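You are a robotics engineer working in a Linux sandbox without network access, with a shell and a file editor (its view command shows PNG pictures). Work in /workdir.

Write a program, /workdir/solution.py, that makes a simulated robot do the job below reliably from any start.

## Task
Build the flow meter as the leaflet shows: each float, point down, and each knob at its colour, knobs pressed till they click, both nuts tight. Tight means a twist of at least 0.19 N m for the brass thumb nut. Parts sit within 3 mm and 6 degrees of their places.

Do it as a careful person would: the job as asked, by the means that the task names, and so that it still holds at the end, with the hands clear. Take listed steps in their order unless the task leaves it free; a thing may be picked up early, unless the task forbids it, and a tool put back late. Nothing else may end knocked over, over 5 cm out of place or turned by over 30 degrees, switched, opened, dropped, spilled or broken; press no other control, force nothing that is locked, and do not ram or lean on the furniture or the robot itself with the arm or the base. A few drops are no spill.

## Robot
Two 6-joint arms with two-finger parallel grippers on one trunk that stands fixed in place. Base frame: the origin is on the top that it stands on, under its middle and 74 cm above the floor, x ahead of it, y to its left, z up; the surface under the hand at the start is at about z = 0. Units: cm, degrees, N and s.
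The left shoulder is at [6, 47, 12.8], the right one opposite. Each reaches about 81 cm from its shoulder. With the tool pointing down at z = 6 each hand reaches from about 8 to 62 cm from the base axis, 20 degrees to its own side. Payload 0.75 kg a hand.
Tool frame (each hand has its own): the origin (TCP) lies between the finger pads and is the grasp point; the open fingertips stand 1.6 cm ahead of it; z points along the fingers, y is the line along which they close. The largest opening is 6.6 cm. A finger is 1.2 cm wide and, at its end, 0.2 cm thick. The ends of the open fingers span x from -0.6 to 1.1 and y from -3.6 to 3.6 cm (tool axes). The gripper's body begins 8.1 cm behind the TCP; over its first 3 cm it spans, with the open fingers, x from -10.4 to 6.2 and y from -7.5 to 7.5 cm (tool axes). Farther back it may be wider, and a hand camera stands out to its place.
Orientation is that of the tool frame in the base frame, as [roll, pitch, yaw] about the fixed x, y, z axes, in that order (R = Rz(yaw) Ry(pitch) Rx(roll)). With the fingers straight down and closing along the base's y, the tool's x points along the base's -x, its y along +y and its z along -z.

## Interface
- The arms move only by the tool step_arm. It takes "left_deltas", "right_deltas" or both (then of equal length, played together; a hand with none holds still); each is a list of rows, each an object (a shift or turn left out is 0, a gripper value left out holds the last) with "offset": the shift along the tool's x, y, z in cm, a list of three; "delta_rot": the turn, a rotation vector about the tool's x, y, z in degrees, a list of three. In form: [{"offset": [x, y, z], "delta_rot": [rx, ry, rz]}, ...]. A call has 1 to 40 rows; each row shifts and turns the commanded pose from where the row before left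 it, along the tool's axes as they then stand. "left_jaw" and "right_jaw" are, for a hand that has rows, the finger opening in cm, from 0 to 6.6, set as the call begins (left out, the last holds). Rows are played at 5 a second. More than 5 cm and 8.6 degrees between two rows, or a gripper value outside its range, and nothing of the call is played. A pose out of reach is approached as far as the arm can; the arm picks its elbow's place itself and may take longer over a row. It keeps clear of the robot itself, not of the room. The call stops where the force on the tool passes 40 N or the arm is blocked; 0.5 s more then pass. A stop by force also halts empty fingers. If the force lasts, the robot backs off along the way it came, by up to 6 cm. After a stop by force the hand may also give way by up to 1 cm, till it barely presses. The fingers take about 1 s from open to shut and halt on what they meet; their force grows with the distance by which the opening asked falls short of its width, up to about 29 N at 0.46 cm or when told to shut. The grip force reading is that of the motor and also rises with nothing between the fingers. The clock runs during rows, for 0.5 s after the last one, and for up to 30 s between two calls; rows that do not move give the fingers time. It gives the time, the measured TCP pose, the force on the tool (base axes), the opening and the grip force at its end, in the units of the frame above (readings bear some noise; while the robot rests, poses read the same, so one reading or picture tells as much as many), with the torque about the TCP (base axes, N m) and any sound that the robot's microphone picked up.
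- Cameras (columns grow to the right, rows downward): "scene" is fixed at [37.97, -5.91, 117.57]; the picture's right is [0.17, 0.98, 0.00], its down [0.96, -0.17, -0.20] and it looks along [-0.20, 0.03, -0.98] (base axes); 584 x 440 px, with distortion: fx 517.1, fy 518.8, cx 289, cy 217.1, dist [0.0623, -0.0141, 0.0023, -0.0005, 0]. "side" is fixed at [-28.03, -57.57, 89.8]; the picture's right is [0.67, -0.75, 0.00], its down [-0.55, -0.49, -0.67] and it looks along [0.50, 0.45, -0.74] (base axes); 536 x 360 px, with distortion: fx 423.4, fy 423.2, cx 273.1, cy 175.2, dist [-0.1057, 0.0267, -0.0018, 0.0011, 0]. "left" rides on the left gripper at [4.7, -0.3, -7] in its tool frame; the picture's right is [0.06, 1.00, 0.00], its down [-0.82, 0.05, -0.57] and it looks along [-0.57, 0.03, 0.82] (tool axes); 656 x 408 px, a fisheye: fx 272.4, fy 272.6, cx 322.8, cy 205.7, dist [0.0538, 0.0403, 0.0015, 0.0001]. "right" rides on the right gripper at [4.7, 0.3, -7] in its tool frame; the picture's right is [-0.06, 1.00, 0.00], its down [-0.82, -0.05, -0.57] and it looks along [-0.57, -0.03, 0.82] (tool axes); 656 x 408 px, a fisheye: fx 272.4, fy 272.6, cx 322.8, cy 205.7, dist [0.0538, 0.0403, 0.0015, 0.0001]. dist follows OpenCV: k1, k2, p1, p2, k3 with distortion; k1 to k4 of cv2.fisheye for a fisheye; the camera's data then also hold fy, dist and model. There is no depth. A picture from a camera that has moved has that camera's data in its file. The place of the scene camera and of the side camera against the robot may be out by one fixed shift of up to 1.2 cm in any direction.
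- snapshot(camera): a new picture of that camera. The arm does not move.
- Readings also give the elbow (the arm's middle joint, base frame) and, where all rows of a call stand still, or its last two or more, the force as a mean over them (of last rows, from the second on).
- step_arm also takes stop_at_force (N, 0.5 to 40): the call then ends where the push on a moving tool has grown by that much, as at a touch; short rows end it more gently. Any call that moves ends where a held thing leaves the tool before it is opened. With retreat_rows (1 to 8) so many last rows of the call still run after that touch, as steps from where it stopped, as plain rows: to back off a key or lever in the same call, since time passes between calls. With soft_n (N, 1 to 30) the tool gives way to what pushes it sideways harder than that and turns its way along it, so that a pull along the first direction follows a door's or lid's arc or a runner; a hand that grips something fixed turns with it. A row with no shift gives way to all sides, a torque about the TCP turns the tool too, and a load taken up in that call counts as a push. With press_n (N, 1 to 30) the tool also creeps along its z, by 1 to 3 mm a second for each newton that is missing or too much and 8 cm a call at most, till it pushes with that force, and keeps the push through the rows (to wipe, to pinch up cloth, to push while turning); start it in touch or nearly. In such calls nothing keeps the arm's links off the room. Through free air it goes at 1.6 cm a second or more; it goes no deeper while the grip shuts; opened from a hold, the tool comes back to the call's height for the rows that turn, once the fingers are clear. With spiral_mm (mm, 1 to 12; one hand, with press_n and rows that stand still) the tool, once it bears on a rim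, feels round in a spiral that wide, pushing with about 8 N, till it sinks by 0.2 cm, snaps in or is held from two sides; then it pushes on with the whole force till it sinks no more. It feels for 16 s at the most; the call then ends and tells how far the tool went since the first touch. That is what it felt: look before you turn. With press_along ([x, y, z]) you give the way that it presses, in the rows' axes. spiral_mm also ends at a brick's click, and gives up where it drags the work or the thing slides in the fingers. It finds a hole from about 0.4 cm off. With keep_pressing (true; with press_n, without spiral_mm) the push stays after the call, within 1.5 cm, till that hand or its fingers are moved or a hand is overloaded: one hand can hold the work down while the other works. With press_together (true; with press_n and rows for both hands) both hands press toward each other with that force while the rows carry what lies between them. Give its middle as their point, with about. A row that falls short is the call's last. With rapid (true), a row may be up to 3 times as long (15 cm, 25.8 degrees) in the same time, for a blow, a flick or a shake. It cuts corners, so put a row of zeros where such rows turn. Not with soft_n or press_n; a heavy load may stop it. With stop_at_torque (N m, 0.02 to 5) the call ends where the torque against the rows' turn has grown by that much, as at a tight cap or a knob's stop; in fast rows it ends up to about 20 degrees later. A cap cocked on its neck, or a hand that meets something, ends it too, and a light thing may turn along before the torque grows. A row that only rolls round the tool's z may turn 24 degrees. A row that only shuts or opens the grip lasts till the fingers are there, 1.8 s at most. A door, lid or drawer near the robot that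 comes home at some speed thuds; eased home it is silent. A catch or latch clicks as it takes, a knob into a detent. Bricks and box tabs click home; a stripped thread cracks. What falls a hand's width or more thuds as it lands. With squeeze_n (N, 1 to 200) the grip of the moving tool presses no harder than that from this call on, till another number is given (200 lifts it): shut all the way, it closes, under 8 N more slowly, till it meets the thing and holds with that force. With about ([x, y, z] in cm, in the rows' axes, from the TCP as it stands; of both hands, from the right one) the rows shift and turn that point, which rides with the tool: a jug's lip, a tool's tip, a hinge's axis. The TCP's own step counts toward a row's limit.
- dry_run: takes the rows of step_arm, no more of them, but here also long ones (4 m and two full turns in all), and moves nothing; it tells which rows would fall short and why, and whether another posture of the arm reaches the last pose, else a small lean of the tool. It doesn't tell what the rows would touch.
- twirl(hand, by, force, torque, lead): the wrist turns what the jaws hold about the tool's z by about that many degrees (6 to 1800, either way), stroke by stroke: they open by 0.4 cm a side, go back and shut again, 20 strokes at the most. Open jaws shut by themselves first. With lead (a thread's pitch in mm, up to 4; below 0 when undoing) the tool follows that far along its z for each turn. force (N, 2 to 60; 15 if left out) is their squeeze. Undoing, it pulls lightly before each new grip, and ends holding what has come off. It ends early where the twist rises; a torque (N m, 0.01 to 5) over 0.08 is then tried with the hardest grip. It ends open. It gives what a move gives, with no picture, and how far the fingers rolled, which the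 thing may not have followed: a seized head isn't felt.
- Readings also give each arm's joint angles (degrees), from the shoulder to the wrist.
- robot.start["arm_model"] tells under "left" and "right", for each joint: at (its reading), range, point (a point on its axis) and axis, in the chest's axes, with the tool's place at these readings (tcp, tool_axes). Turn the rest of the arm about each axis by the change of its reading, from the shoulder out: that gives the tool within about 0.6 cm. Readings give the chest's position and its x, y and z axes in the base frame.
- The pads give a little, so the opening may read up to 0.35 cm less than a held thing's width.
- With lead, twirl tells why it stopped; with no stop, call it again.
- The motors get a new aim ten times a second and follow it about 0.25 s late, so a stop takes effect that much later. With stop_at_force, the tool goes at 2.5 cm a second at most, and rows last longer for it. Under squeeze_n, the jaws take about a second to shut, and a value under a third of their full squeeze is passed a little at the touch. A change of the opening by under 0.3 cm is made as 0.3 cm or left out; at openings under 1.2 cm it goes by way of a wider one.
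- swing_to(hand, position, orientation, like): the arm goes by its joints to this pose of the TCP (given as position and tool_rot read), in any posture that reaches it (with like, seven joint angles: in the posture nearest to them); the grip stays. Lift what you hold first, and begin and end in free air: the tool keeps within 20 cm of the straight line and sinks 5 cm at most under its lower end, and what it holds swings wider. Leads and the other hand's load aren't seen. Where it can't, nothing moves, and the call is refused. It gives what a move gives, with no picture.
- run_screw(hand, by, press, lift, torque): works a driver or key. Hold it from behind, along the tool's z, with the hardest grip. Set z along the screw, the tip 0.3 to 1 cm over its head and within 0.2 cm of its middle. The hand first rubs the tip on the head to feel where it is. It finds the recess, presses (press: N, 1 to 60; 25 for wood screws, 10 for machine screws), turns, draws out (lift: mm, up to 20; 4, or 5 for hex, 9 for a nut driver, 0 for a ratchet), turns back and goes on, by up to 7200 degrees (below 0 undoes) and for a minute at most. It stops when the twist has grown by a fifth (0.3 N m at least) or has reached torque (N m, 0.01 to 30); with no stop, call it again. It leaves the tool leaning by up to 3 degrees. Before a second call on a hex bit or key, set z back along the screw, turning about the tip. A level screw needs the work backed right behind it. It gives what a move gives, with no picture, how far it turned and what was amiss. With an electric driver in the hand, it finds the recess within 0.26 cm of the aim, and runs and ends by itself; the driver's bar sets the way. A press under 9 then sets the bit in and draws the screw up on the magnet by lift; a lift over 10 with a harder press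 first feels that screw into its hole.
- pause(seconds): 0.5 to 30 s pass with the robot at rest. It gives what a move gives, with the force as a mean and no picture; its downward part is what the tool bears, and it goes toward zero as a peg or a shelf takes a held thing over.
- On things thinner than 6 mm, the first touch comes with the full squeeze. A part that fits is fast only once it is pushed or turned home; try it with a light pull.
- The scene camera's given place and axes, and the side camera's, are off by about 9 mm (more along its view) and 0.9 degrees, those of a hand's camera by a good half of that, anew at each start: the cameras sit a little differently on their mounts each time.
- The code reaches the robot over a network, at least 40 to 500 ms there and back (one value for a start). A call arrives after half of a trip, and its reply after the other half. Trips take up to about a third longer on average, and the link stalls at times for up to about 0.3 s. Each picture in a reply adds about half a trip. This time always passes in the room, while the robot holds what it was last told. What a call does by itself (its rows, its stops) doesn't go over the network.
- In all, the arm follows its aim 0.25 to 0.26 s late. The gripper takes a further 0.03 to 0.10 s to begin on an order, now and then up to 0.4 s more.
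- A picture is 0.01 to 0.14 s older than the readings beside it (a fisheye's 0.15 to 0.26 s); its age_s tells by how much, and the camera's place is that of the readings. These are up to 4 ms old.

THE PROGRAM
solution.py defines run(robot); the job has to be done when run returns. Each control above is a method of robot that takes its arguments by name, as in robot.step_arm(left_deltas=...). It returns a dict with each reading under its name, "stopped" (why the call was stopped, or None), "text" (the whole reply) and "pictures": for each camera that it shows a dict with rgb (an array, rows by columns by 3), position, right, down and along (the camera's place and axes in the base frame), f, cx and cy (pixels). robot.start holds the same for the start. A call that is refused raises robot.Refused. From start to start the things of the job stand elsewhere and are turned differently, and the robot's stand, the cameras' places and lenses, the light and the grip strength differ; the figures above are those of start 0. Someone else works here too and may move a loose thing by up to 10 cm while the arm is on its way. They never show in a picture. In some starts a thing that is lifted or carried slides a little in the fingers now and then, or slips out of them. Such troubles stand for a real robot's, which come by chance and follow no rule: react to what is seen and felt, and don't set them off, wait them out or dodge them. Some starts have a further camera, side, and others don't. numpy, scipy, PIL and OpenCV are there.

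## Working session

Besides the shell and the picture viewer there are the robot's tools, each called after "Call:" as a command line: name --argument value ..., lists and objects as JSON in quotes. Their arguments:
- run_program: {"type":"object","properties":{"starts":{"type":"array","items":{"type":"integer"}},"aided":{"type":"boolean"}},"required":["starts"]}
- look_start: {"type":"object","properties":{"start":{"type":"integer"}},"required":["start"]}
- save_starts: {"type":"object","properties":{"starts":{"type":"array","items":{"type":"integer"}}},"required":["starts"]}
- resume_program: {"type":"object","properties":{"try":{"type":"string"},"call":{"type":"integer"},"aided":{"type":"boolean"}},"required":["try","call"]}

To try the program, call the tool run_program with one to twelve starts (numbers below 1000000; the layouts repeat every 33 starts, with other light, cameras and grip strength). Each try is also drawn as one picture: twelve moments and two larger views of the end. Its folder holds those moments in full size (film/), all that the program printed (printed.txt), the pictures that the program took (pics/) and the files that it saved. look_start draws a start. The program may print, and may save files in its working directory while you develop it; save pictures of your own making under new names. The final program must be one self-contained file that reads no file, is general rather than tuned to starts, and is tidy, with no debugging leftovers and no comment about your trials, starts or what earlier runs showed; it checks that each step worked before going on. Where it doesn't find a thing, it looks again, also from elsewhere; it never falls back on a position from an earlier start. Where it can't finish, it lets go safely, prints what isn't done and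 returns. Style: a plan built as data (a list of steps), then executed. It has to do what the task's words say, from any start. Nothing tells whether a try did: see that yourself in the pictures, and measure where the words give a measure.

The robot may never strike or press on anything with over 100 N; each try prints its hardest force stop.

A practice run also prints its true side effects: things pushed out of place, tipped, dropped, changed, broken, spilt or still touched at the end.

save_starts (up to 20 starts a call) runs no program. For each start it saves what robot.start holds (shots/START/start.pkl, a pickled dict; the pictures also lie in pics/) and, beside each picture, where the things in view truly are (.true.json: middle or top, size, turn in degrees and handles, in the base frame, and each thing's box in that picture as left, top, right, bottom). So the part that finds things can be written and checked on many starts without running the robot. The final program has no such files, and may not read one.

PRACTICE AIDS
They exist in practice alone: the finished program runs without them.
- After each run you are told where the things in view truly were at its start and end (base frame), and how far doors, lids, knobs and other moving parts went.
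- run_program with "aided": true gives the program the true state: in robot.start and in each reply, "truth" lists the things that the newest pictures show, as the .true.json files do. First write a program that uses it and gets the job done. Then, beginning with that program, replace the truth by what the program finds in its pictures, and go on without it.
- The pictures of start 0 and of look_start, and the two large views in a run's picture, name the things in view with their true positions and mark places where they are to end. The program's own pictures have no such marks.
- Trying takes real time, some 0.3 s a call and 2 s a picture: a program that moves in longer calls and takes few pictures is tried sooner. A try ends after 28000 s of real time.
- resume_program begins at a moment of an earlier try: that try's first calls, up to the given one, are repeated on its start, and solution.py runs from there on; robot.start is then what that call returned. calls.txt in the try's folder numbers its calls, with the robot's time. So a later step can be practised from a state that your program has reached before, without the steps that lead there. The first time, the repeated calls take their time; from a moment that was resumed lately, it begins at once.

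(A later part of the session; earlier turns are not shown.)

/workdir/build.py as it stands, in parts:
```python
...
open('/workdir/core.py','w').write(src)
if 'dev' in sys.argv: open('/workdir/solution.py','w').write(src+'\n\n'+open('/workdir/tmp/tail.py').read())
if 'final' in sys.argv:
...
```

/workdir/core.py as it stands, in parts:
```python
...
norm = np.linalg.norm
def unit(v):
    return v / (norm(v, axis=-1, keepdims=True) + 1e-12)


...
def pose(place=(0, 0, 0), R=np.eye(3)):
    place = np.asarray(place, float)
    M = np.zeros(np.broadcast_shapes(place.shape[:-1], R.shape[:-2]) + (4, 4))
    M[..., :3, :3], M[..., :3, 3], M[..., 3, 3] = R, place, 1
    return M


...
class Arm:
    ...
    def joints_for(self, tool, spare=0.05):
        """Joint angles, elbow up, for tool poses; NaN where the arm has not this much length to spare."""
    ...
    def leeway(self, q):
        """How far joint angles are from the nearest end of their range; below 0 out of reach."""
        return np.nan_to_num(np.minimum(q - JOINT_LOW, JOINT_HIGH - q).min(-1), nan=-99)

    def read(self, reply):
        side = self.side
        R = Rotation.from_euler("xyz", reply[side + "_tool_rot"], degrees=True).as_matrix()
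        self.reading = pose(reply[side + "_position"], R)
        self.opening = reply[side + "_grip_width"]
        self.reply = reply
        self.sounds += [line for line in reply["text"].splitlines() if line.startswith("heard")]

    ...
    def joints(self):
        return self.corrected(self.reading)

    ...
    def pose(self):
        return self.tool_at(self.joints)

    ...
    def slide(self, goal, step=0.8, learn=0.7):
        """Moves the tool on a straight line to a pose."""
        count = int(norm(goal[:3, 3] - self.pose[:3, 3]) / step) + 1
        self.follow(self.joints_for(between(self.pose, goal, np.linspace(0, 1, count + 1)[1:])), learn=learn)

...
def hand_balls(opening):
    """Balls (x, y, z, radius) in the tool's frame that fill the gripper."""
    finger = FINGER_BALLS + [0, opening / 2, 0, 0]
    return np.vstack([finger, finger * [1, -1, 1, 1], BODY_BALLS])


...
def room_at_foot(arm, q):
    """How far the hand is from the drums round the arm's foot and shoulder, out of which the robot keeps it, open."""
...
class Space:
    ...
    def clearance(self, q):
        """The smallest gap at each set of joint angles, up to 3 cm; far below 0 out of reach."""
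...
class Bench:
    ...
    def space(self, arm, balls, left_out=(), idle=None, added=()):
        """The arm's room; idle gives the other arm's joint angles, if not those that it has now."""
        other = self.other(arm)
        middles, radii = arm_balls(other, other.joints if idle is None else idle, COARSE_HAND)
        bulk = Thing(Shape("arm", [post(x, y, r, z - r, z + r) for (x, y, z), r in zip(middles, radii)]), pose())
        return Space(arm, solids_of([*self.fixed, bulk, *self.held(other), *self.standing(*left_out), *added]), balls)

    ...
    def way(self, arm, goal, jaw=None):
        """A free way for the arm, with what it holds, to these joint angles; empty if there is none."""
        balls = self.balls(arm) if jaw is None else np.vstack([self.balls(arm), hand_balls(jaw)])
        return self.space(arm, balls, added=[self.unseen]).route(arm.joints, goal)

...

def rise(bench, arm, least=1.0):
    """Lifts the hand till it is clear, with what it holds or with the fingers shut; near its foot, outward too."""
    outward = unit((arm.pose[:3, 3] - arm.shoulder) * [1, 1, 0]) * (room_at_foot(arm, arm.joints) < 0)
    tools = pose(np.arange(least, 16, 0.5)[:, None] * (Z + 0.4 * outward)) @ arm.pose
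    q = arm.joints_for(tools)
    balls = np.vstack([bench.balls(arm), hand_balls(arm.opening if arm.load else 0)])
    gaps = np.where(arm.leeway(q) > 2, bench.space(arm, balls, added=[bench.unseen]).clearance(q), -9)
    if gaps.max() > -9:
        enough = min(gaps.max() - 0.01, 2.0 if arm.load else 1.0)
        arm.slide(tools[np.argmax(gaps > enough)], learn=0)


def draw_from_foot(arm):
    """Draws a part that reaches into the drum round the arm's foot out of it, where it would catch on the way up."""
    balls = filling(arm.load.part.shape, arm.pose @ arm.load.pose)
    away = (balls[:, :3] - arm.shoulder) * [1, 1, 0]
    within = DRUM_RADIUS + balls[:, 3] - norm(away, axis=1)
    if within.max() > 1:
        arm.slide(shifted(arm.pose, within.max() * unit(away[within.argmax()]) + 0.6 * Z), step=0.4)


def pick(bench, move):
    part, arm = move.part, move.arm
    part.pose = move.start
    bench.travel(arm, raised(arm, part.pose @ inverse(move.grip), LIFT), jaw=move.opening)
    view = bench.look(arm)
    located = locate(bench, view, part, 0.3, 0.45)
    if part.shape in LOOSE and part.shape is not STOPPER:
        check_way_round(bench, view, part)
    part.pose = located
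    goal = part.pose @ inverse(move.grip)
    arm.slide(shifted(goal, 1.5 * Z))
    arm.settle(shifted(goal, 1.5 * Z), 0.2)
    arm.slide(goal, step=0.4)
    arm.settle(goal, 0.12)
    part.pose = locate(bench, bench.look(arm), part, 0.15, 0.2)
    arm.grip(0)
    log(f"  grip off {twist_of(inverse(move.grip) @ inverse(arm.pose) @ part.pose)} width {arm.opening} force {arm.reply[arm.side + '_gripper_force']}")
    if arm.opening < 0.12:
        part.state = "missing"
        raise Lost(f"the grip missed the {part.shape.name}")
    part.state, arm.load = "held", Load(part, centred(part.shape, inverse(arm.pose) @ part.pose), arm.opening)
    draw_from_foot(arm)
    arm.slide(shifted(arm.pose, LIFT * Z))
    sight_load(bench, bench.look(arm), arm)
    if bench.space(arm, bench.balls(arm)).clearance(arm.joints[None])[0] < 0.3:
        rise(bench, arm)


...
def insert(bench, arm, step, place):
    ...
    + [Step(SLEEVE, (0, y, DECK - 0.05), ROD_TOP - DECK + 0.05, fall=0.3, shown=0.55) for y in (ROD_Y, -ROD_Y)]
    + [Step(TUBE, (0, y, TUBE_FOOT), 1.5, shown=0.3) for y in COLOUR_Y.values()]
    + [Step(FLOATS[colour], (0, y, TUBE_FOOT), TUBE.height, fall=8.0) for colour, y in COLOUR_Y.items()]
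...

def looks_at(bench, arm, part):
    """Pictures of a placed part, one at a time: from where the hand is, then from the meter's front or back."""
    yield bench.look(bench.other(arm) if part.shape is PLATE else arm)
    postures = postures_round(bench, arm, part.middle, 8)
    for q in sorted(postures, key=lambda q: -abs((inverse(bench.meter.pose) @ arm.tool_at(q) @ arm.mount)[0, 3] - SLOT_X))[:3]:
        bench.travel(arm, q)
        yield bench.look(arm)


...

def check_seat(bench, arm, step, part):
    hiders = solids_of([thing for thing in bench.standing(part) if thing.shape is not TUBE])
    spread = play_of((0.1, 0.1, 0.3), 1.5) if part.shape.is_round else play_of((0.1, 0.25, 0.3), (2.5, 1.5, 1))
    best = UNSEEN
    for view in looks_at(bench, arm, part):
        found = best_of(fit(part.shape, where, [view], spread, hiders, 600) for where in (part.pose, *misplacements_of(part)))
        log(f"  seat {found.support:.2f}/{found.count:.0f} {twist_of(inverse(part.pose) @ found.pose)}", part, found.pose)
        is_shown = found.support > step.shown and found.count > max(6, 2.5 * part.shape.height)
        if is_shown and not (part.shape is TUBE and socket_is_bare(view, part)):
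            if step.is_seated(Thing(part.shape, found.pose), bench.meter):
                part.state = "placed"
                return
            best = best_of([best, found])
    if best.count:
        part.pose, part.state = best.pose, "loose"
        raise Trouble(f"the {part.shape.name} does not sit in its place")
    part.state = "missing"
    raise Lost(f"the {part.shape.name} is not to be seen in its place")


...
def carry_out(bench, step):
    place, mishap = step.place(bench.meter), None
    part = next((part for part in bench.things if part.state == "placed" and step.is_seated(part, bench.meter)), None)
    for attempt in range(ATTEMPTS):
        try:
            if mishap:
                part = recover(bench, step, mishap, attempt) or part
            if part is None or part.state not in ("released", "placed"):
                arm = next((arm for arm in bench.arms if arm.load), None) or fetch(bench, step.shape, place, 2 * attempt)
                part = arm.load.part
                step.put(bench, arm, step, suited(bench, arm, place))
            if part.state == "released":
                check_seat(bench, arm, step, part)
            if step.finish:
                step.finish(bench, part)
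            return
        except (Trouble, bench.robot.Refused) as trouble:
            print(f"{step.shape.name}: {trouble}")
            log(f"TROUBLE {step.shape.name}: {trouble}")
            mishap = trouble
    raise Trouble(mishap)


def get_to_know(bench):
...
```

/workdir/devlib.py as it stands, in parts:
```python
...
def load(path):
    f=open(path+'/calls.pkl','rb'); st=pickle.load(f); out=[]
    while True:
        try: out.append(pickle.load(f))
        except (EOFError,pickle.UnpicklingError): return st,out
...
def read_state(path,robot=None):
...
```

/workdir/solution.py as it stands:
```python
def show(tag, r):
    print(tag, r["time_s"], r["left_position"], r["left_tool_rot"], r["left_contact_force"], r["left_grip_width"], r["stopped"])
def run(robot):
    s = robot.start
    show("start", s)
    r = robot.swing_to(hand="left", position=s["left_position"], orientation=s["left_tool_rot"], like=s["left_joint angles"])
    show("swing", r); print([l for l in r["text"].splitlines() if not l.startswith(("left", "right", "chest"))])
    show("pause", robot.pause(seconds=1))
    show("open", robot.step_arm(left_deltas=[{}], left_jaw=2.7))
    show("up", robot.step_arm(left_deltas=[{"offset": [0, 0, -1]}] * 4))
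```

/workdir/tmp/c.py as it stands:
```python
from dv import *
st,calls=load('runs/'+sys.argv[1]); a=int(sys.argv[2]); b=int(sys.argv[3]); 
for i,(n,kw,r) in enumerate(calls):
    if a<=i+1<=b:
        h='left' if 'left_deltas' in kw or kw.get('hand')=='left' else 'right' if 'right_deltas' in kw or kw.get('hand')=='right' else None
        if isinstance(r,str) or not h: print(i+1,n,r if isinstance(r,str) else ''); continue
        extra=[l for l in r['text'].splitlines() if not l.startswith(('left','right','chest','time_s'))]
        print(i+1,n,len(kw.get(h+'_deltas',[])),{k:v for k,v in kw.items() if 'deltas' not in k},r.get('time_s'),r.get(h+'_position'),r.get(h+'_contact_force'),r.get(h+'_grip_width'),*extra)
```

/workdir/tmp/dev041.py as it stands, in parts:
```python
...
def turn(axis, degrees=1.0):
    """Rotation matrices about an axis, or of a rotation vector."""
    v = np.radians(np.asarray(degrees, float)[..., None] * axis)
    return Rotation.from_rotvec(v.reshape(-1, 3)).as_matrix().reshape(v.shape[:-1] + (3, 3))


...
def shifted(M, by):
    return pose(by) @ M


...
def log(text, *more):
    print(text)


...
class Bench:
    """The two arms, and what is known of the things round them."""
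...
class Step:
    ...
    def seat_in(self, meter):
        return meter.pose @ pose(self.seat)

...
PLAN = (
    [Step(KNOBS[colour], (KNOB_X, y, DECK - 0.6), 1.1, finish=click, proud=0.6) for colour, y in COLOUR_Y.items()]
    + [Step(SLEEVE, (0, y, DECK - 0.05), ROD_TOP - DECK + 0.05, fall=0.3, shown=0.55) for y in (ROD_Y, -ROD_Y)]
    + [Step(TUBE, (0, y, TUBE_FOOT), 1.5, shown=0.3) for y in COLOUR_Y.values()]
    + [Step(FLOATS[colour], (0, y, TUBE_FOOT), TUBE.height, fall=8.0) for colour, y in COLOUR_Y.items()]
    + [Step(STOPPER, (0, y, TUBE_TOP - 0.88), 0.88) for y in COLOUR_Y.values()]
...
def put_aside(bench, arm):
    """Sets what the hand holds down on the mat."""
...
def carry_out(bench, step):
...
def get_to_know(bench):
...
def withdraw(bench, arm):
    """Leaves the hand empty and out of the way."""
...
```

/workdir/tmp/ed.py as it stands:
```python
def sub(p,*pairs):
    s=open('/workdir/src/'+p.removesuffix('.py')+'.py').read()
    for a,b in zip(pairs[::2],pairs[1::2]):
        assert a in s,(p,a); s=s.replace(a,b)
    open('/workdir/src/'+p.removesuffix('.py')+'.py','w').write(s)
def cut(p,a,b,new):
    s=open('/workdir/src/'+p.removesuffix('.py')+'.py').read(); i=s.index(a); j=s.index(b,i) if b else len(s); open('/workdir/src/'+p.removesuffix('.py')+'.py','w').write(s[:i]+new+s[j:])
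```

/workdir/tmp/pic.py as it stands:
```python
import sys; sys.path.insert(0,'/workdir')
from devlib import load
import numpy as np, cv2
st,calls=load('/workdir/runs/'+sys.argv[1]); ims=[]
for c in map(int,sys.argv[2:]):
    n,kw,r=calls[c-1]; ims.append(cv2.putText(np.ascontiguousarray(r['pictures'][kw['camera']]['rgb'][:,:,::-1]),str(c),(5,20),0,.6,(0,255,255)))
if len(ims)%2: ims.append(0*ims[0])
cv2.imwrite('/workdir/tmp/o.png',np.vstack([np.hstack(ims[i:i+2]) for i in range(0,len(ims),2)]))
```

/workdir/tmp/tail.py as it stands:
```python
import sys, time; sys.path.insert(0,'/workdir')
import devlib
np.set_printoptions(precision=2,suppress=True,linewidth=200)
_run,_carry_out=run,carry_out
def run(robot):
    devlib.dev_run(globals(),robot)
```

```bash
cd /workdir && python3 - <<'E'
import sys; sys.path.insert(0,'/workdir/tmp')
from ed import *
sub('90_plan','1.5, shown=0.3)','1.5, shown=0.35)')
sub('95_run','''def looks_at(bench, arm, part):
    """Pictures of a placed part, one at a time: from where the hand is, then from the meter's front or back."""
''','''def looks_at(bench, part):
    """Pictures of a placed part, one at a time: from where the nearer hand is, then from the meter's front or back."""
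    arm = min(bench.arms, key=lambda arm: norm(arm.pose[:3, 3] - part.middle))
''')
sub('95_run','def check_seat(bench, arm, step, part):','def check_seat(bench, step, part):','looks_at(bench, arm, part):\n        found','looks_at(bench, part):\n        found','check_seat(bench, arm, step, part)','check_seat(bench, step, part)')
sub('95_run','''            mishap = trouble
''','''            mishap = trouble
            if part and part.state == "placed":
                part.state = "released"  # to be looked at anew
''')
E
grep -n "looks_at\|check_seat" src/*.py; grep -n '"released"\|"placed"' src/*.py | cut -c1-160; grep -n "class Thing" -A16 src/35_shapes.py; cat build.py; cat tmp/inj_tail.py
```

```text
src/95_run.py:24:def looks_at(bench, part):
src/95_run.py:47:def check_seat(bench, step, part):
src/95_run.py:51:    for view in looks_at(bench, part):
src/95_run.py:118:                check_seat(bench, step, part)
src/80_skills.py:278:    let_go(arm, goal @ inverse(place.pose) @ step.seat_in(bench.meter), "released", place.aside)
src/80_skills.py:351:    let_go(arm, step.seat_in(bench.meter), "released", place.aside)
src/95_run.py:57:                part.state = "placed"
src/95_run.py:96:                part.pose, part.state = step.seat_in(bench.meter), "placed"
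src/95_run.py:108:    part = next((part for part in bench.things if part.state == "placed" and step.is_seated(part, bench.meter)), None)
src/95_run.py:113:            if part is None or part.state not in ("released", "placed"):
src/95_run.py:117:            if part.state == "released":
src/95_run.py:126:            if part and part.state == "placed":
src/95_run.py:127:                part.state = "released"  # to be looked at anew
164:class Thing:
165-    shape: Shape
166-    pose: np.ndarray
167-    state: str = "fixed"  # or, of a part: racked, loose, held, released (on its seat, unchecked), placed, missing
168-
169-    @property
170-    def middle(self):
171-        return apply(self.pose, self.shape.middle)
172-
173-
174-def solids_of(things):
175-    return Solids([(thing.pose, thing.shape.solids) for thing in things])
import glob,sys,re
src=''.join(open(f).read() for f in sorted(glob.glob('/workdir/src/*.py')))
open('/workdir/core.py','w').write(src)
if 'dev' in sys.argv: open('/workdir/solution.py','w').write(src+'\n\n'+open('/workdir/tmp/tail.py').read())
if 'final' in sys.argv:
    src=re.sub(r'\n\ndef log\(.*\n.*\n','',src)
    src=re.sub(r'\n\ndef report\(.*\n(    .*\n)+','',src)
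    src=re.sub(r' *for .*:\n *log\(.*\n(?! {8,})','',src)
    src=re.sub(r'(?m)^ *(log|report)\(.*\n','',src)
    compile(src,'solution.py','exec'); open('/workdir/solution.py','w').write(src)
def _inject(rec):
    import os,re
    G=globals(); n=int(re.search(r'start(\d+)',os.getcwd()).group(1)); todo={7 if n==357 else 5+n%3,14}; now=[0]; blind=[False]
    bench=Bench(rec); get_to_know(bench); _pick,_sight,_let,_draw=pick,sight_load,let_go,draw_from_foot
    def pick2(bench,move):
        _pick(bench,move)
        if now[0] in todo and move.part.shape is TUBE and move.is_final:
            todo.discard(now[0]); load=move.arm.load; load.pose=swung_by(load.pose,-30); blind[0]=True; log('INJECT false pose')
    def sight2(*a):
        if not blind[0]: _sight(*a)
    def let2(*a):
        blind[0]=False; _let(*a)
    def draw2(arm):
        part=arm.load.part
        if part.shape is PLATE and 14 in todo:
            todo.discard(14); arm.slide(shifted(arm.pose,(.55 if n%4>1 else -.55)*part.pose[:3,0]),step=.1); arm.grip(1.6); part.state,arm.load='racked',None
            arm.slide(shifted(arm.pose,4*Z)); raise Trouble('injected lean')
        _draw(arm)
    _recover=recover
    def recover2(*a):
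        blind[0]=False; return _recover(*a)
    G.update(pick=pick2,sight_load=sight2,let_go=let2,draw_from_foot=draw2,recover=recover2)
    try:
        for k,step in enumerate(PLAN[:16]):
            now[0]=k; carry_out(bench,step)
    except Trouble as t: print('FAIL',now[0],t)
    for a in bench.arms: withdraw(bench,a)
_run=_inject
```

```bash
cd /workdir && grep -n "TROUBLE" runs/041_start237/log.txt | cut -c1-200; awk '/STEP 8/,/STEP 9/' runs/041_start237/log.txt | cut -c1-170 | head -40
```

```text
40: 153   320 TROUBLE yellow knob: the yellow knob is not where it was
156: 400   735 TROUBLE tube: the tube is not to be seen in its place
239: 591  1061 TROUBLE red float: the right arm stopped: stopped in row 5 (right hand): the force on the tool passed its limit at 42 N (the readings are from after the stop); the commanded pose is now
354: 801  1348 TROUBLE backing plate: injected lean
 590  1059 STEP 8 real 831
 591  1061 TROUBLE red float: the right arm stopped: stopped in row 5 (right hand): the force on the tool passed its limit at 42 N (the readings are from after the stop);
 597  1071 red float left cost 1.2 final True lean 0 0 at [24.26 17.35  1.1 ] opening 2.6
 600  1079   red float 0.99/35 [ 0.07  0.04  0.   -0.01  0.01 -0.  ] | err [ 0.06 -0.14  0.  ] tilt 0/0
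 600  1079   way round 0.99/35 0.64/30 -9.3
 606  1086   red float 0.93/35 [ 0.    0.01  0.01 -0.01  0.02  0.  ] | err [ 0.07 -0.14  0.01] tilt 0/0
 607  1087   grip off [ 0.02  0.05  0.07  0.1  -0.26 -0.01] width 1.1 force 33.5
 610  1090   load 0.93/23 [ 0.    0.    0.01 -0.01  0.12  0.  ] w 1.1 | err [ 0.11 -0.19 -0.02] tilt 1/0
 610  1090   load 0.93/23 [-0.01  0.    0.02 -0.02  0.33  0.  ] w 1.1 | err [ 0.11 -0.19 -0.03] tilt 1/0
 613  1098   load 0.86/21 [ 0.    0.   -0.   -0.    0.28 -0.  ] w 1.1 | err [ 0.14 -0.04  0.05] tilt 0/0
 613  1098   load 0.92/20 [-0.07  0.01  0.12  0.01  1.03 -0.  ] w 1.1 | err [ 0.19 -0.07 -0.07] tilt 1/0
 613  1098   meter 0.94/174 [ 0.01  0.02 -0.    0.03 -0.02 -0.07]
 616  1101   load 0.90/22 [-0.    0.    0.   -0.01 -0.08  0.  ] w 1.1 | err [ 0.12 -0.05  0.02] tilt 0/0
 616  1101   load 0.93/21 [-0.08  0.01  0.14 -0.01  0.63  0.  ] w 1.1 | err [ 0.18 -0.09 -0.12] tilt 1/0
 616  1101   meter 0.93/170 [ 0.04 -0.01 -0.01  0.06 -0.02 -0.03]
 619  1105   settled [-0.05 -0.01  1.25  0.01  0.05] F [5.8, -11.3, 1.3] 1.1 
 620  1106   plunged [-0.01  0.01 -0.09  0.12  0.14] F [3.0, -4.2, -0.9] 1.1 
 620  1106   release [-0.01  0.01 -0.09  0.12  0.14] F [3.0, -4.2, -0.9] 1.1 
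 624  1110   seat 0.47/10 [ 0.02 -0.    0.04 -0.05  0.21  0.  ] | err [-0.03 -0.11  0.07] tilt 0/0
 624  1110 STEP 9 real 867
```

```bash
cd /workdir && python3 tmp/c.py 041_start237 582 596 | cut -c1-240; sed -n 222,238p runs/041_start237/log.txt | cut -c1-150; python3 - <<'E'
import sys; sys.path.insert(0,'/workdir')
from devlib import load
st,calls=load('/workdir/runs/041_start237')
for i in range(585,596):
    n,kw,r=calls[i]
    if n=='step_arm':
        print(i+1,r['right_position'],r['right_tool_rot'],r['right_joint angles'],r['right_elbow'],'| L',r['left_position'],r['left_elbow'])
for row in calls[590][1]['right_deltas'][:8]: print(row)
E
python3 tmp/pic.py 041_start237 590
```

```text
582 step_arm 3 {} 1050.4 [32.69, -9.84, 11.0] [1.3, 0.5, 1.2] 1.87
583 step_arm 3 {} 1051.6 [32.79, -9.82, 10.98] [0.6, 0.4, 1.4] 1.87
584 step_arm 4 {} 1053.0 [32.75, -9.77, 9.93] [0.2, 1.7, 1.9] 1.87
585 step_arm 1 {} 1053.8 [32.72, -9.8, 9.45] [-0.7, 0.9, 2.1] 1.87
586 step_arm 3 {} 1055.1 [32.65, -9.82, 9.25] [-6.4, -1.4, 7.9] 1.87
587 step_arm 1 {'right_jaw': 2.7} 1056.1 [32.89, -10.12, 8.45] [1.0, 1.4, 2.2] 2.67
588 step_arm 7 {} 1058.1 [32.89, -10.07, 13.37] [-0.5, -0.1, -3.2] 2.67
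589 pause 
590 snapshot 
591 step_arm 23 {'right_jaw': 6.6} 1061.3 [33.18, -9.21, 13.84] [-2.2, 0.0, -2.1] 6.48 stops so far: 1, the hardest at 42 N stopped in row 5 (right hand): the force on the tool passed its limit at 42 N (the readings are from after the stop)
592 pause 
593 step_arm 1 {} 1063.4 [29.27, 49.6, 26.75] [-3.4, -0.6, -3.8] 6.6 stops so far: 1, the hardest at 42 N
594 pause 
595 step_arm 4 {} 1065.9 [32.8, -9.49, 16.3] [0.1, -0.9, -3.8] 6.14 stops so far: 1, the hardest at 42 N
596 step_arm 23 {'right_jaw': 6.6} 1071.3 [29.54, -51.63, 26.3] [3.3, 0.3, 2.3] 6.6 stops so far: 1, the hardest at 42 N
 569  1021   tube 0.37/64 [-0.01  0.05  0.04  0.3   0.04 -0.  ] | err [-0.02  0.2  -0.01] tilt 90/90
 570  1022   grip off [-0.1   0.01  0.16  0.02  0.22 -0.03] width 1.87 force 32.9
 573  1026   load 0.40/63 [-0.04  0.01 -0.05 -0.   -0.39 -0.05] w 1.87 | err [0.02 0.2  0.07] tilt 89/89
 573  1026   load 0.41/65 [-0.01  0.01 -0.05  0.01  1.26  0.37] w 1.87 | err [ 0.04  0.16 -0.01] tilt 87/89
 577  1041   load 0.44/69 [-0.06 -0.01  0.02  0.24 -0.1   0.  ] w 1.87 | err [0.04 0.03 0.01] tilt 2/2
 577  1041   load 0.47/75 [ 0.05 -0.02  0.16  0.1   1.2  -0.  ] w 1.87 | err [-0.13  0.08 -0.13] tilt 2/2
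 577  1041   meter 0.82/52 [ 0.03  0.02 -0.04 -0.03  0.    0.18]
 580  1046   load 0.45/71 [-0.05  0.    0.04  0.2  -0.04  0.  ] w 1.87 | err [-0.02  0.03  0.01] tilt 0/1
 580  1046   load 0.49/79 [ 0.07 -0.02  0.26 -0.03 -0.96 -0.  ] w 1.87 | err [-0.09  0.04 -0.2 ] tilt 1/1
 580  1046   meter 0.83/52 [ 0.03  0.01 -0.02  0.   -0.01  0.14]
 583  1052   settled [ 0.03  0.01  1.76  0.1  -0.04] F [0.6, 0.4, 1.4] 1.87 
 584  1053   plunged [-0.05  0.03  0.71 -0.21  0.18] F [0.2, 1.7, 1.9] 1.87 
 585  1054   lowered [-0.07  0.02  0.23 -0.08  0.17] F [-0.7, 0.9, 2.1] 1.87 
 586  1055   borne 2.5 [-0.1  -0.04  0.02 -0.21 -0.13] F [-6.4, -1.4, 7.9] 1.87 
 586  1055   release [-0.1  -0.04  0.02 -0.21 -0.13] F [-6.4, -1.4, 7.9] 1.87 
 590  1059   seat 0.40/61 [ 0.05 -0.   -0.11 -0.13 -0.56 -0.  ] | err [ 0.04  0.02 -0.1 ] tilt 1/0
 590  1059 STEP 8 real 831
586 [32.65, -9.82, 9.25] [-176.3, -50.1, 163.5] [39.3, 43.8, 0.0, 62.3, 38.6, 106.8, 54.2] [25.4, -31.1, 30.29] | L [29.26, 50.09, 26.44] [-0.5, 45.7, 42.7]
587 [32.89, -10.12, 8.45] [-174.6, -48.9, 162.5] [39.3, 44.3, 0.0, 62.4, 37.0, 106.3, 54.2] [25.51, -31.01, 30.1] | L [29.26, 50.09, 26.44] [-0.5, 45.7, 42.7]
588 [32.89, -10.07, 13.37] [-173.1, -49.6, 161.4] [39.3, 42.5, 0.0, 56.6, 39.0, 113.3, 59.9] [25.1, -31.4, 30.9] | L [29.26, 50.09, 26.45] [-0.52, 45.6, 42.7]
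591 [33.18, -9.21, 13.84] [177.8, -47.1, 168.4] [39.5, 40.2, 0.0, 58.3, 39.0, 108.9, 55.8] [24.51, -31.81, 31.88] | L [29.27, 50.08, 26.45] [-0.52, 45.6, 42.7]
593 [33.02, -9.37, 13.93] [178.7, -47.6, 168.0] [39.5, 40.3, 0.0, 58.3, 39.0, 109.7, 56.1] [24.5, -31.78, 31.81] | L [29.27, 49.6, 26.75] [-0.4, 45.69, 42.7]
595 [32.8, -9.49, 16.3] [-179.9, -49.0, 167.4] [39.5, 40.3, 0.0, 54.3, 40.7, 114.3, 59.5] [24.5, -31.78, 31.81] | L [29.34, 49.62, 26.85] [-0.3, 45.71, 42.7]
596 [29.54, -51.63, 26.3] [-178.9, -0.7, 170.6] [-10.2, -21.8, 0.0, 105.3, -1.1, 97.2, -1.0] [0.51, -46.01, 42.92] | L [29.37, 49.6, 26.9] [-0.3, 45.71, 42.7]
{'offset': [-0.77, -0.38, 0.22], 'delta_rot': [0.63, 0.49, 0.39]}
{'offset': [-0.11, -0.51, -0.62], 'delta_rot': [-0.64, -0.76, -0.32]}
{'offset': [-0.18, -0.82, -0.96], 'delta_rot': [-0.98, -1.24, -0.49]}
{'offset': [-0.24, -1.13, -1.25], 'delta_rot': [-1.23, -1.68, -0.62]}
{'offset': [-0.28, -1.42, -1.47], 'delta_rot': [-1.38, -2.11, -0.72]}
{'offset': [-0.32, -1.7, -1.63], 'delta_rot': [-1.43, -2.51, -0.79]}
{'offset': [-0.31, -1.97, -1.71], 'delta_rot': [-1.38, -2.86, -0.81]}
{'offset': [-0.3, -2.21, -1.73], 'delta_rot': [-1.22, -3.16, -0.8]}
```

View /workdir/tmp/o.png

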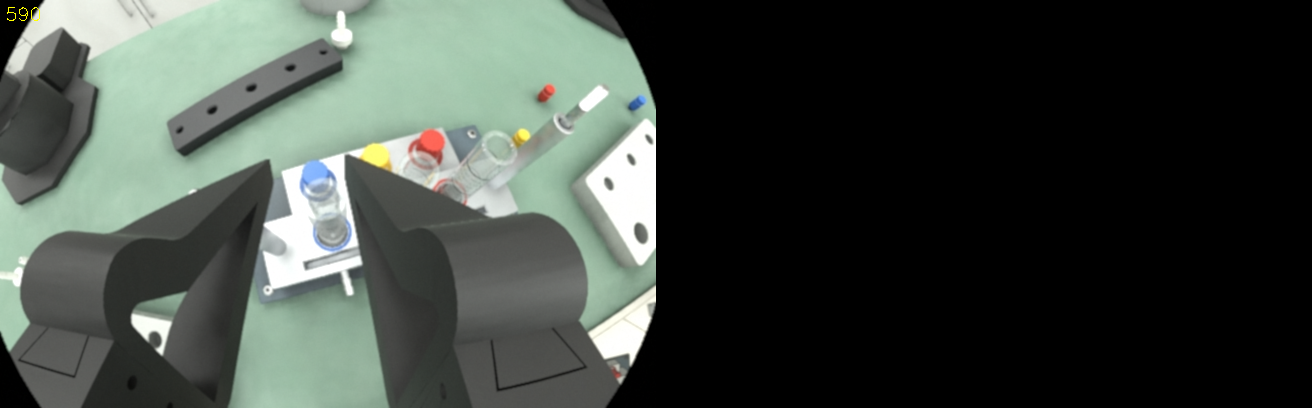

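```bash
cd /workdir && sed -n '/^class Space/,$p' src/30_space.py; grep -n "jaw=" src/*.py | cut -c1-150
```

```text
class Space:
    """The room that one arm has among solids, with these balls riding on its tool."""

    WEIGHTS = np.array([1.0, 1.0, 0.7, 0.4, 0.45, 0.25])

    def __init__(self, arm, solids, balls):
        self.arm, self.solids, self.balls = arm, solids, balls

    def clearance(self, q):
        """The smallest gap at each set of joint angles, up to 3 cm; far below 0 out of reach."""
        q = np.asarray(q)
        gaps = np.full(q.shape[:-1], -9.0)
        valid = np.isfinite(q).all(-1)
        if valid.any():
            middles, radii = arm_balls(self.arm, q[valid], self.balls)
            gaps[valid] = np.minimum((self.solids.distance(middles, 8.0) - radii).min(-1), room_at_foot(self.arm, q[valid]))
        return np.minimum(gaps, 3.0)

    def route(self, start, goal, margin=1.8):
        """Joint angles that lead from start to goal with this gap, or with less near ends that have less."""
        ends, end_gaps = self.arm.tool_at([start, goal])[:, :3, 3], self.clearance([start, goal])

        def surplus(q):
            away = norm(self.arm.tool_at(q)[:, None, :3, 3] - ends, axis=-1)
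            return self.clearance(q) - np.minimum((end_gaps - 0.2 + 0.15 * away).min(-1), margin)

        def passable(a, b):
            return surplus(np.linspace(a, b, int(norm((b - a) * self.WEIGHTS) / 1.0) + 2)).min() >= 0

        if passable(start, goal):
            return [goal]
        chance = np.random.default_rng(0)
        level = self.arm.tool_at(np.linspace(start, goal, 5))
        raised = self.arm.joints_for(np.vstack([shifted(level, rise * Z) for rise in (2, 4, 7, 10, 14)]))
        for spread, count in ((0, 0), (8, 300), (16, 300), (30, 500)):
            along = np.clip(chance.uniform(-0.2, 1.2, (count, 1)), 0, 1)
            nodes = np.vstack([raised, start + along * (goal - start) + chance.normal(0, spread, (count, 6))])
            nodes = nodes[self.arm.leeway(nodes) > 0]
            nodes = np.vstack([start, goal, nodes[surplus(nodes) > 0.3][:110]])
            lengths = norm((nodes[:, None] - nodes) * self.WEIGHTS, axis=-1) + 3
            free = set()
            for _ in range(250):
                came_from = dijkstra(lengths, indices=1, return_predecessors=True)[1]
                if came_from[0] < 0:
                    break
                way = [0]
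                while way[-1] != 1:
                    way.append(came_from[way[-1]])
                for a, b in zip(way, way[1:]):
                    if (a, b) not in free and not passable(nodes[a], nodes[b]):
                        lengths[a, b] = lengths[b, a] = 0
                        break
                    free.add((a, b))
                else:
                    return list(nodes[way[1:]])
        return []
src/20_arm.py:121:    def send(self, goals, jaw=None):
src/20_arm.py:134:    def play(self, aims, jaw=None):
src/20_arm.py:143:    def follow(self, path, jaw=None, eased=False, learn=0.7):
src/60_bench.py:62:    def way(self, arm, goal, jaw=None):
src/60_bench.py:67:    def travel(self, arm, *goals, jaw=None):
src/60_bench.py:77:            self.travel(arm, parked(arm), jaw=WIDE_OPEN)
src/65_survey.py:14:        bench.travel(arm, overhead(arm, inward, radius, 23, lean) + roll * arm.outward * ROLL, jaw=WIDE_OPEN)
src/80_skills.py:154:    bench.travel(arm, raised(arm, part.pose @ inverse(move.grip), LIFT), jaw=move.opening)
src/80_skills.py:301:    bench.travel(witness, *options[np.argsort(costs)[:12]], jaw=0)
src/80_skills.py:377:    bench.travel(arm, q[0, best], jaw=0)
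src/80_skills.py:412:    bench.travel(arm, raised(arm, tool, 1.2), jaw=0)
src/80_skills.py:434:    bench.travel(arm, raised(arm, tool, 2.5), jaw=pick_opening(NUT))
```

```bash
cd /workdir && python3 - <<'E'
import sys,re,glob; sys.path.insert(0,'/workdir/tmp')
from ed import *
cut('80_skills','def rise(bench, arm, least=1.0):','def draw_from_foot','')
sub('60_bench','''    def travel(self, arm, *goals, jaw=None):
        """Takes the arm to the first of these sets of joint angles to which it finds a way."""
''','''    def gap(self, arm, balls):
        return self.space(arm, balls).clearance([arm.joints])[0]

    def rise(self, arm, least=1.0, jaw=0):
        """Lifts the hand till it is clear, with what it holds or at another opening; near its foot, outward too."""
        outward = unit((arm.pose[:3, 3] - arm.shoulder) * [1, 1, 0]) * (room_at_foot(arm, arm.joints) < 0)
        tools = pose(np.arange(least, 16, 0.5)[:, None] * (Z + 0.4 * outward)) @ arm.pose
        q = arm.joints_for(tools)
        balls = np.vstack([self.balls(arm), hand_balls(arm.opening if arm.load else jaw)])
        gaps = np.where(arm.leeway(q) > 2, self.space(arm, balls, added=[self.unseen]).clearance(q), -9)
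        if gaps.max() > -9:
            enough = min(gaps.max() - 0.01, 2.0 if arm.load else 1.0)
            arm.slide(tools[np.argmax(gaps > enough)], learn=0)

    def travel(self, arm, *goals, jaw=None):
        """Takes the arm to the first of these sets of joint angles to which it finds a way."""
        if jaw is not None and jaw > arm.opening + 0.3 and self.gap(arm, hand_balls(jaw)) < 0.5:
            self.rise(arm, 0.5, jaw)
''')
sub('80_skills','bench.space(arm, bench.balls(arm)).clearance(arm.joints[None])[0] < 0.3','bench.gap(arm, bench.balls(arm)) < 0.3')
for f in glob.glob('/workdir/src/*.py'):
    s=open(f).read(); t=s.replace('rise(bench, arm','bench.rise(arm')
    if t!=s: open(f,'w').write(t)
E
grep -n "rise(" src/*.py | cut -c1-120; python3 build.py && cat > tmp/gp.py <<'E'
from dv import *
import glob
from devlib import read_state
# how often would the wider opening have been cramped at a step's start?
n=0;k=0
for r in sorted(glob.glob('runs/036*'))+['runs/041_start237']:
    out=[]
    for f in sorted(glob.glob(r+'/state_*.pkl'),key=lambda f:float(f.split('state_')[1][:-4])):
        b,e=read_state(f)
        for a in b.arms:
            if a.opening<6:
                g=b.gap(a,hand_balls(6.6)); n+=1
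                if g<.5: k+=1; out.append('%s:%.1f'%(e,g))
    print(r,*out)
print(n,k)
E
cd tmp && cd .. && python3 tmp/gp.py
```

```text
src/60_bench.py:70:    def rise(self, arm, least=1.0, jaw=0):
src/60_bench.py:84:            self.rise(arm, 0.5, jaw)
src/80_skills.py:164:        bench.rise(arm)
src/80_skills.py:254:    bench.rise(arm)
src/80_skills.py:267:    bench.rise(arm)
src/80_skills.py:340:    bench.rise(arm)
src/80_skills.py:408:    bench.rise(arm)
src/80_skills.py:445:    bench.rise(arm, 2.0)
src/95_run.py:77:        bench.rise(arm, 0.5)
src/95_run.py:148:            bench.rise(arm, 0.5)Traceback (most recent call last):
  File "/workdir/tmp/gp.py", line 9, in <module>
    b,e=read_state(f)
        ~~~~~~~~~~^^^
  File "/workdir/devlib.py", line 52, in read_state
    bench,extra,n=U(open(path,'rb')).load(); bench.robot=robot
                  ~~~~~~~~~~~~~~~~~~~~~~~^^
  File "/workdir/devlib.py", line 114, in _cls
    def _cls(name): return _G[name]
                           ~~^^^^^^
KeyError: 'Bench'
```

```bash
cd /workdir && sed -i 's/^from devlib import read_state/from devlib import read_state\nimport devlib; devlib._G.update(vars(core))/' tmp/gp.py && python3 tmp/gp.py
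```

```text
runs/036_start201
runs/036_start204 3:-0.1 9:0.4
runs/036_start206 1:0.2 3:-0.1 9:0.2
runs/036_start208 1:0.1 9:0.4
runs/036_start211 1:0.2
runs/036_start217 1:0.2
runs/036_start220
runs/036_start221 3:0.2
runs/036_start226
runs/036_start227 1:0.2 9:0.3
runs/036_start228
runs/036_start230 1:0.1 11:-0.2
runs/041_start237 2:0.3 3:0.1 8:-0.4
244 17
```

```bash
cd /workdir && cat tmp/tail.py && cat > tmp/inj2_tail.py <<'E'
def _inject(rec):
    import os,re
    G=globals(); n=int(re.search(r'start(\d+)',os.getcwd()).group(1)); now=[0]; todo={2} if n%2 else set()
    bench=Bench(rec); get_to_know(bench); _enter,_check=enter,check_seat
    def enter2(bench,arm,goal,entry):
        d=turn(Z,float(n*77+now[0]*130))@X*.16; log('INJECT bias %s'%d); _enter(bench,arm,shifted(goal,d),entry)
    def put2(bench,arm,step,place):
        if now[0] in todo:
            part=arm.load.part; put_aside(bench,arm); part.pose,part.state=step.seat_in(bench.meter),'placed'; todo.clear(); log('INJECT not on stem')
        else: insert(bench,arm,step,place)
    G.update(enter=enter2)
    try:
        for k,step in enumerate(PLAN[:4]):
            now[0]=k; log('STEP %d'%k); carry_out(bench,replace(step,put=put2))
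    except Trouble as t: print('FAIL',now[0],t)
    for a in bench.arms: withdraw(bench,a)
_run=_inject
E
python3 build.py dev && cat tmp/inj2_tail.py >> solution.py && tail -5 tmp/dev041.py | head -3; grep -n "_run" devlib.py tmp/tail.py
```

```text
import sys, time; sys.path.insert(0,'/workdir')
import devlib
np.set_printoptions(precision=2,suppress=True,linewidth=200)
_run,_carry_out=run,carry_out
def run(robot):
    devlib.dev_run(globals(),robot)
        for k,step in enumerate(PLAN[:16]):
            now[0]=k; carry_out(bench,step)
    except Trouble as t: print('FAIL',now[0],t)
devlib.py:69:def dev_run(G,robot):
devlib.py:99:        if robot.start['time_s']<1: return G['_run'](rec)
tmp/tail.py:4:_run,_carry_out=run,carry_out
tmp/tail.py:6:    devlib.dev_run(globals(),robot)
```

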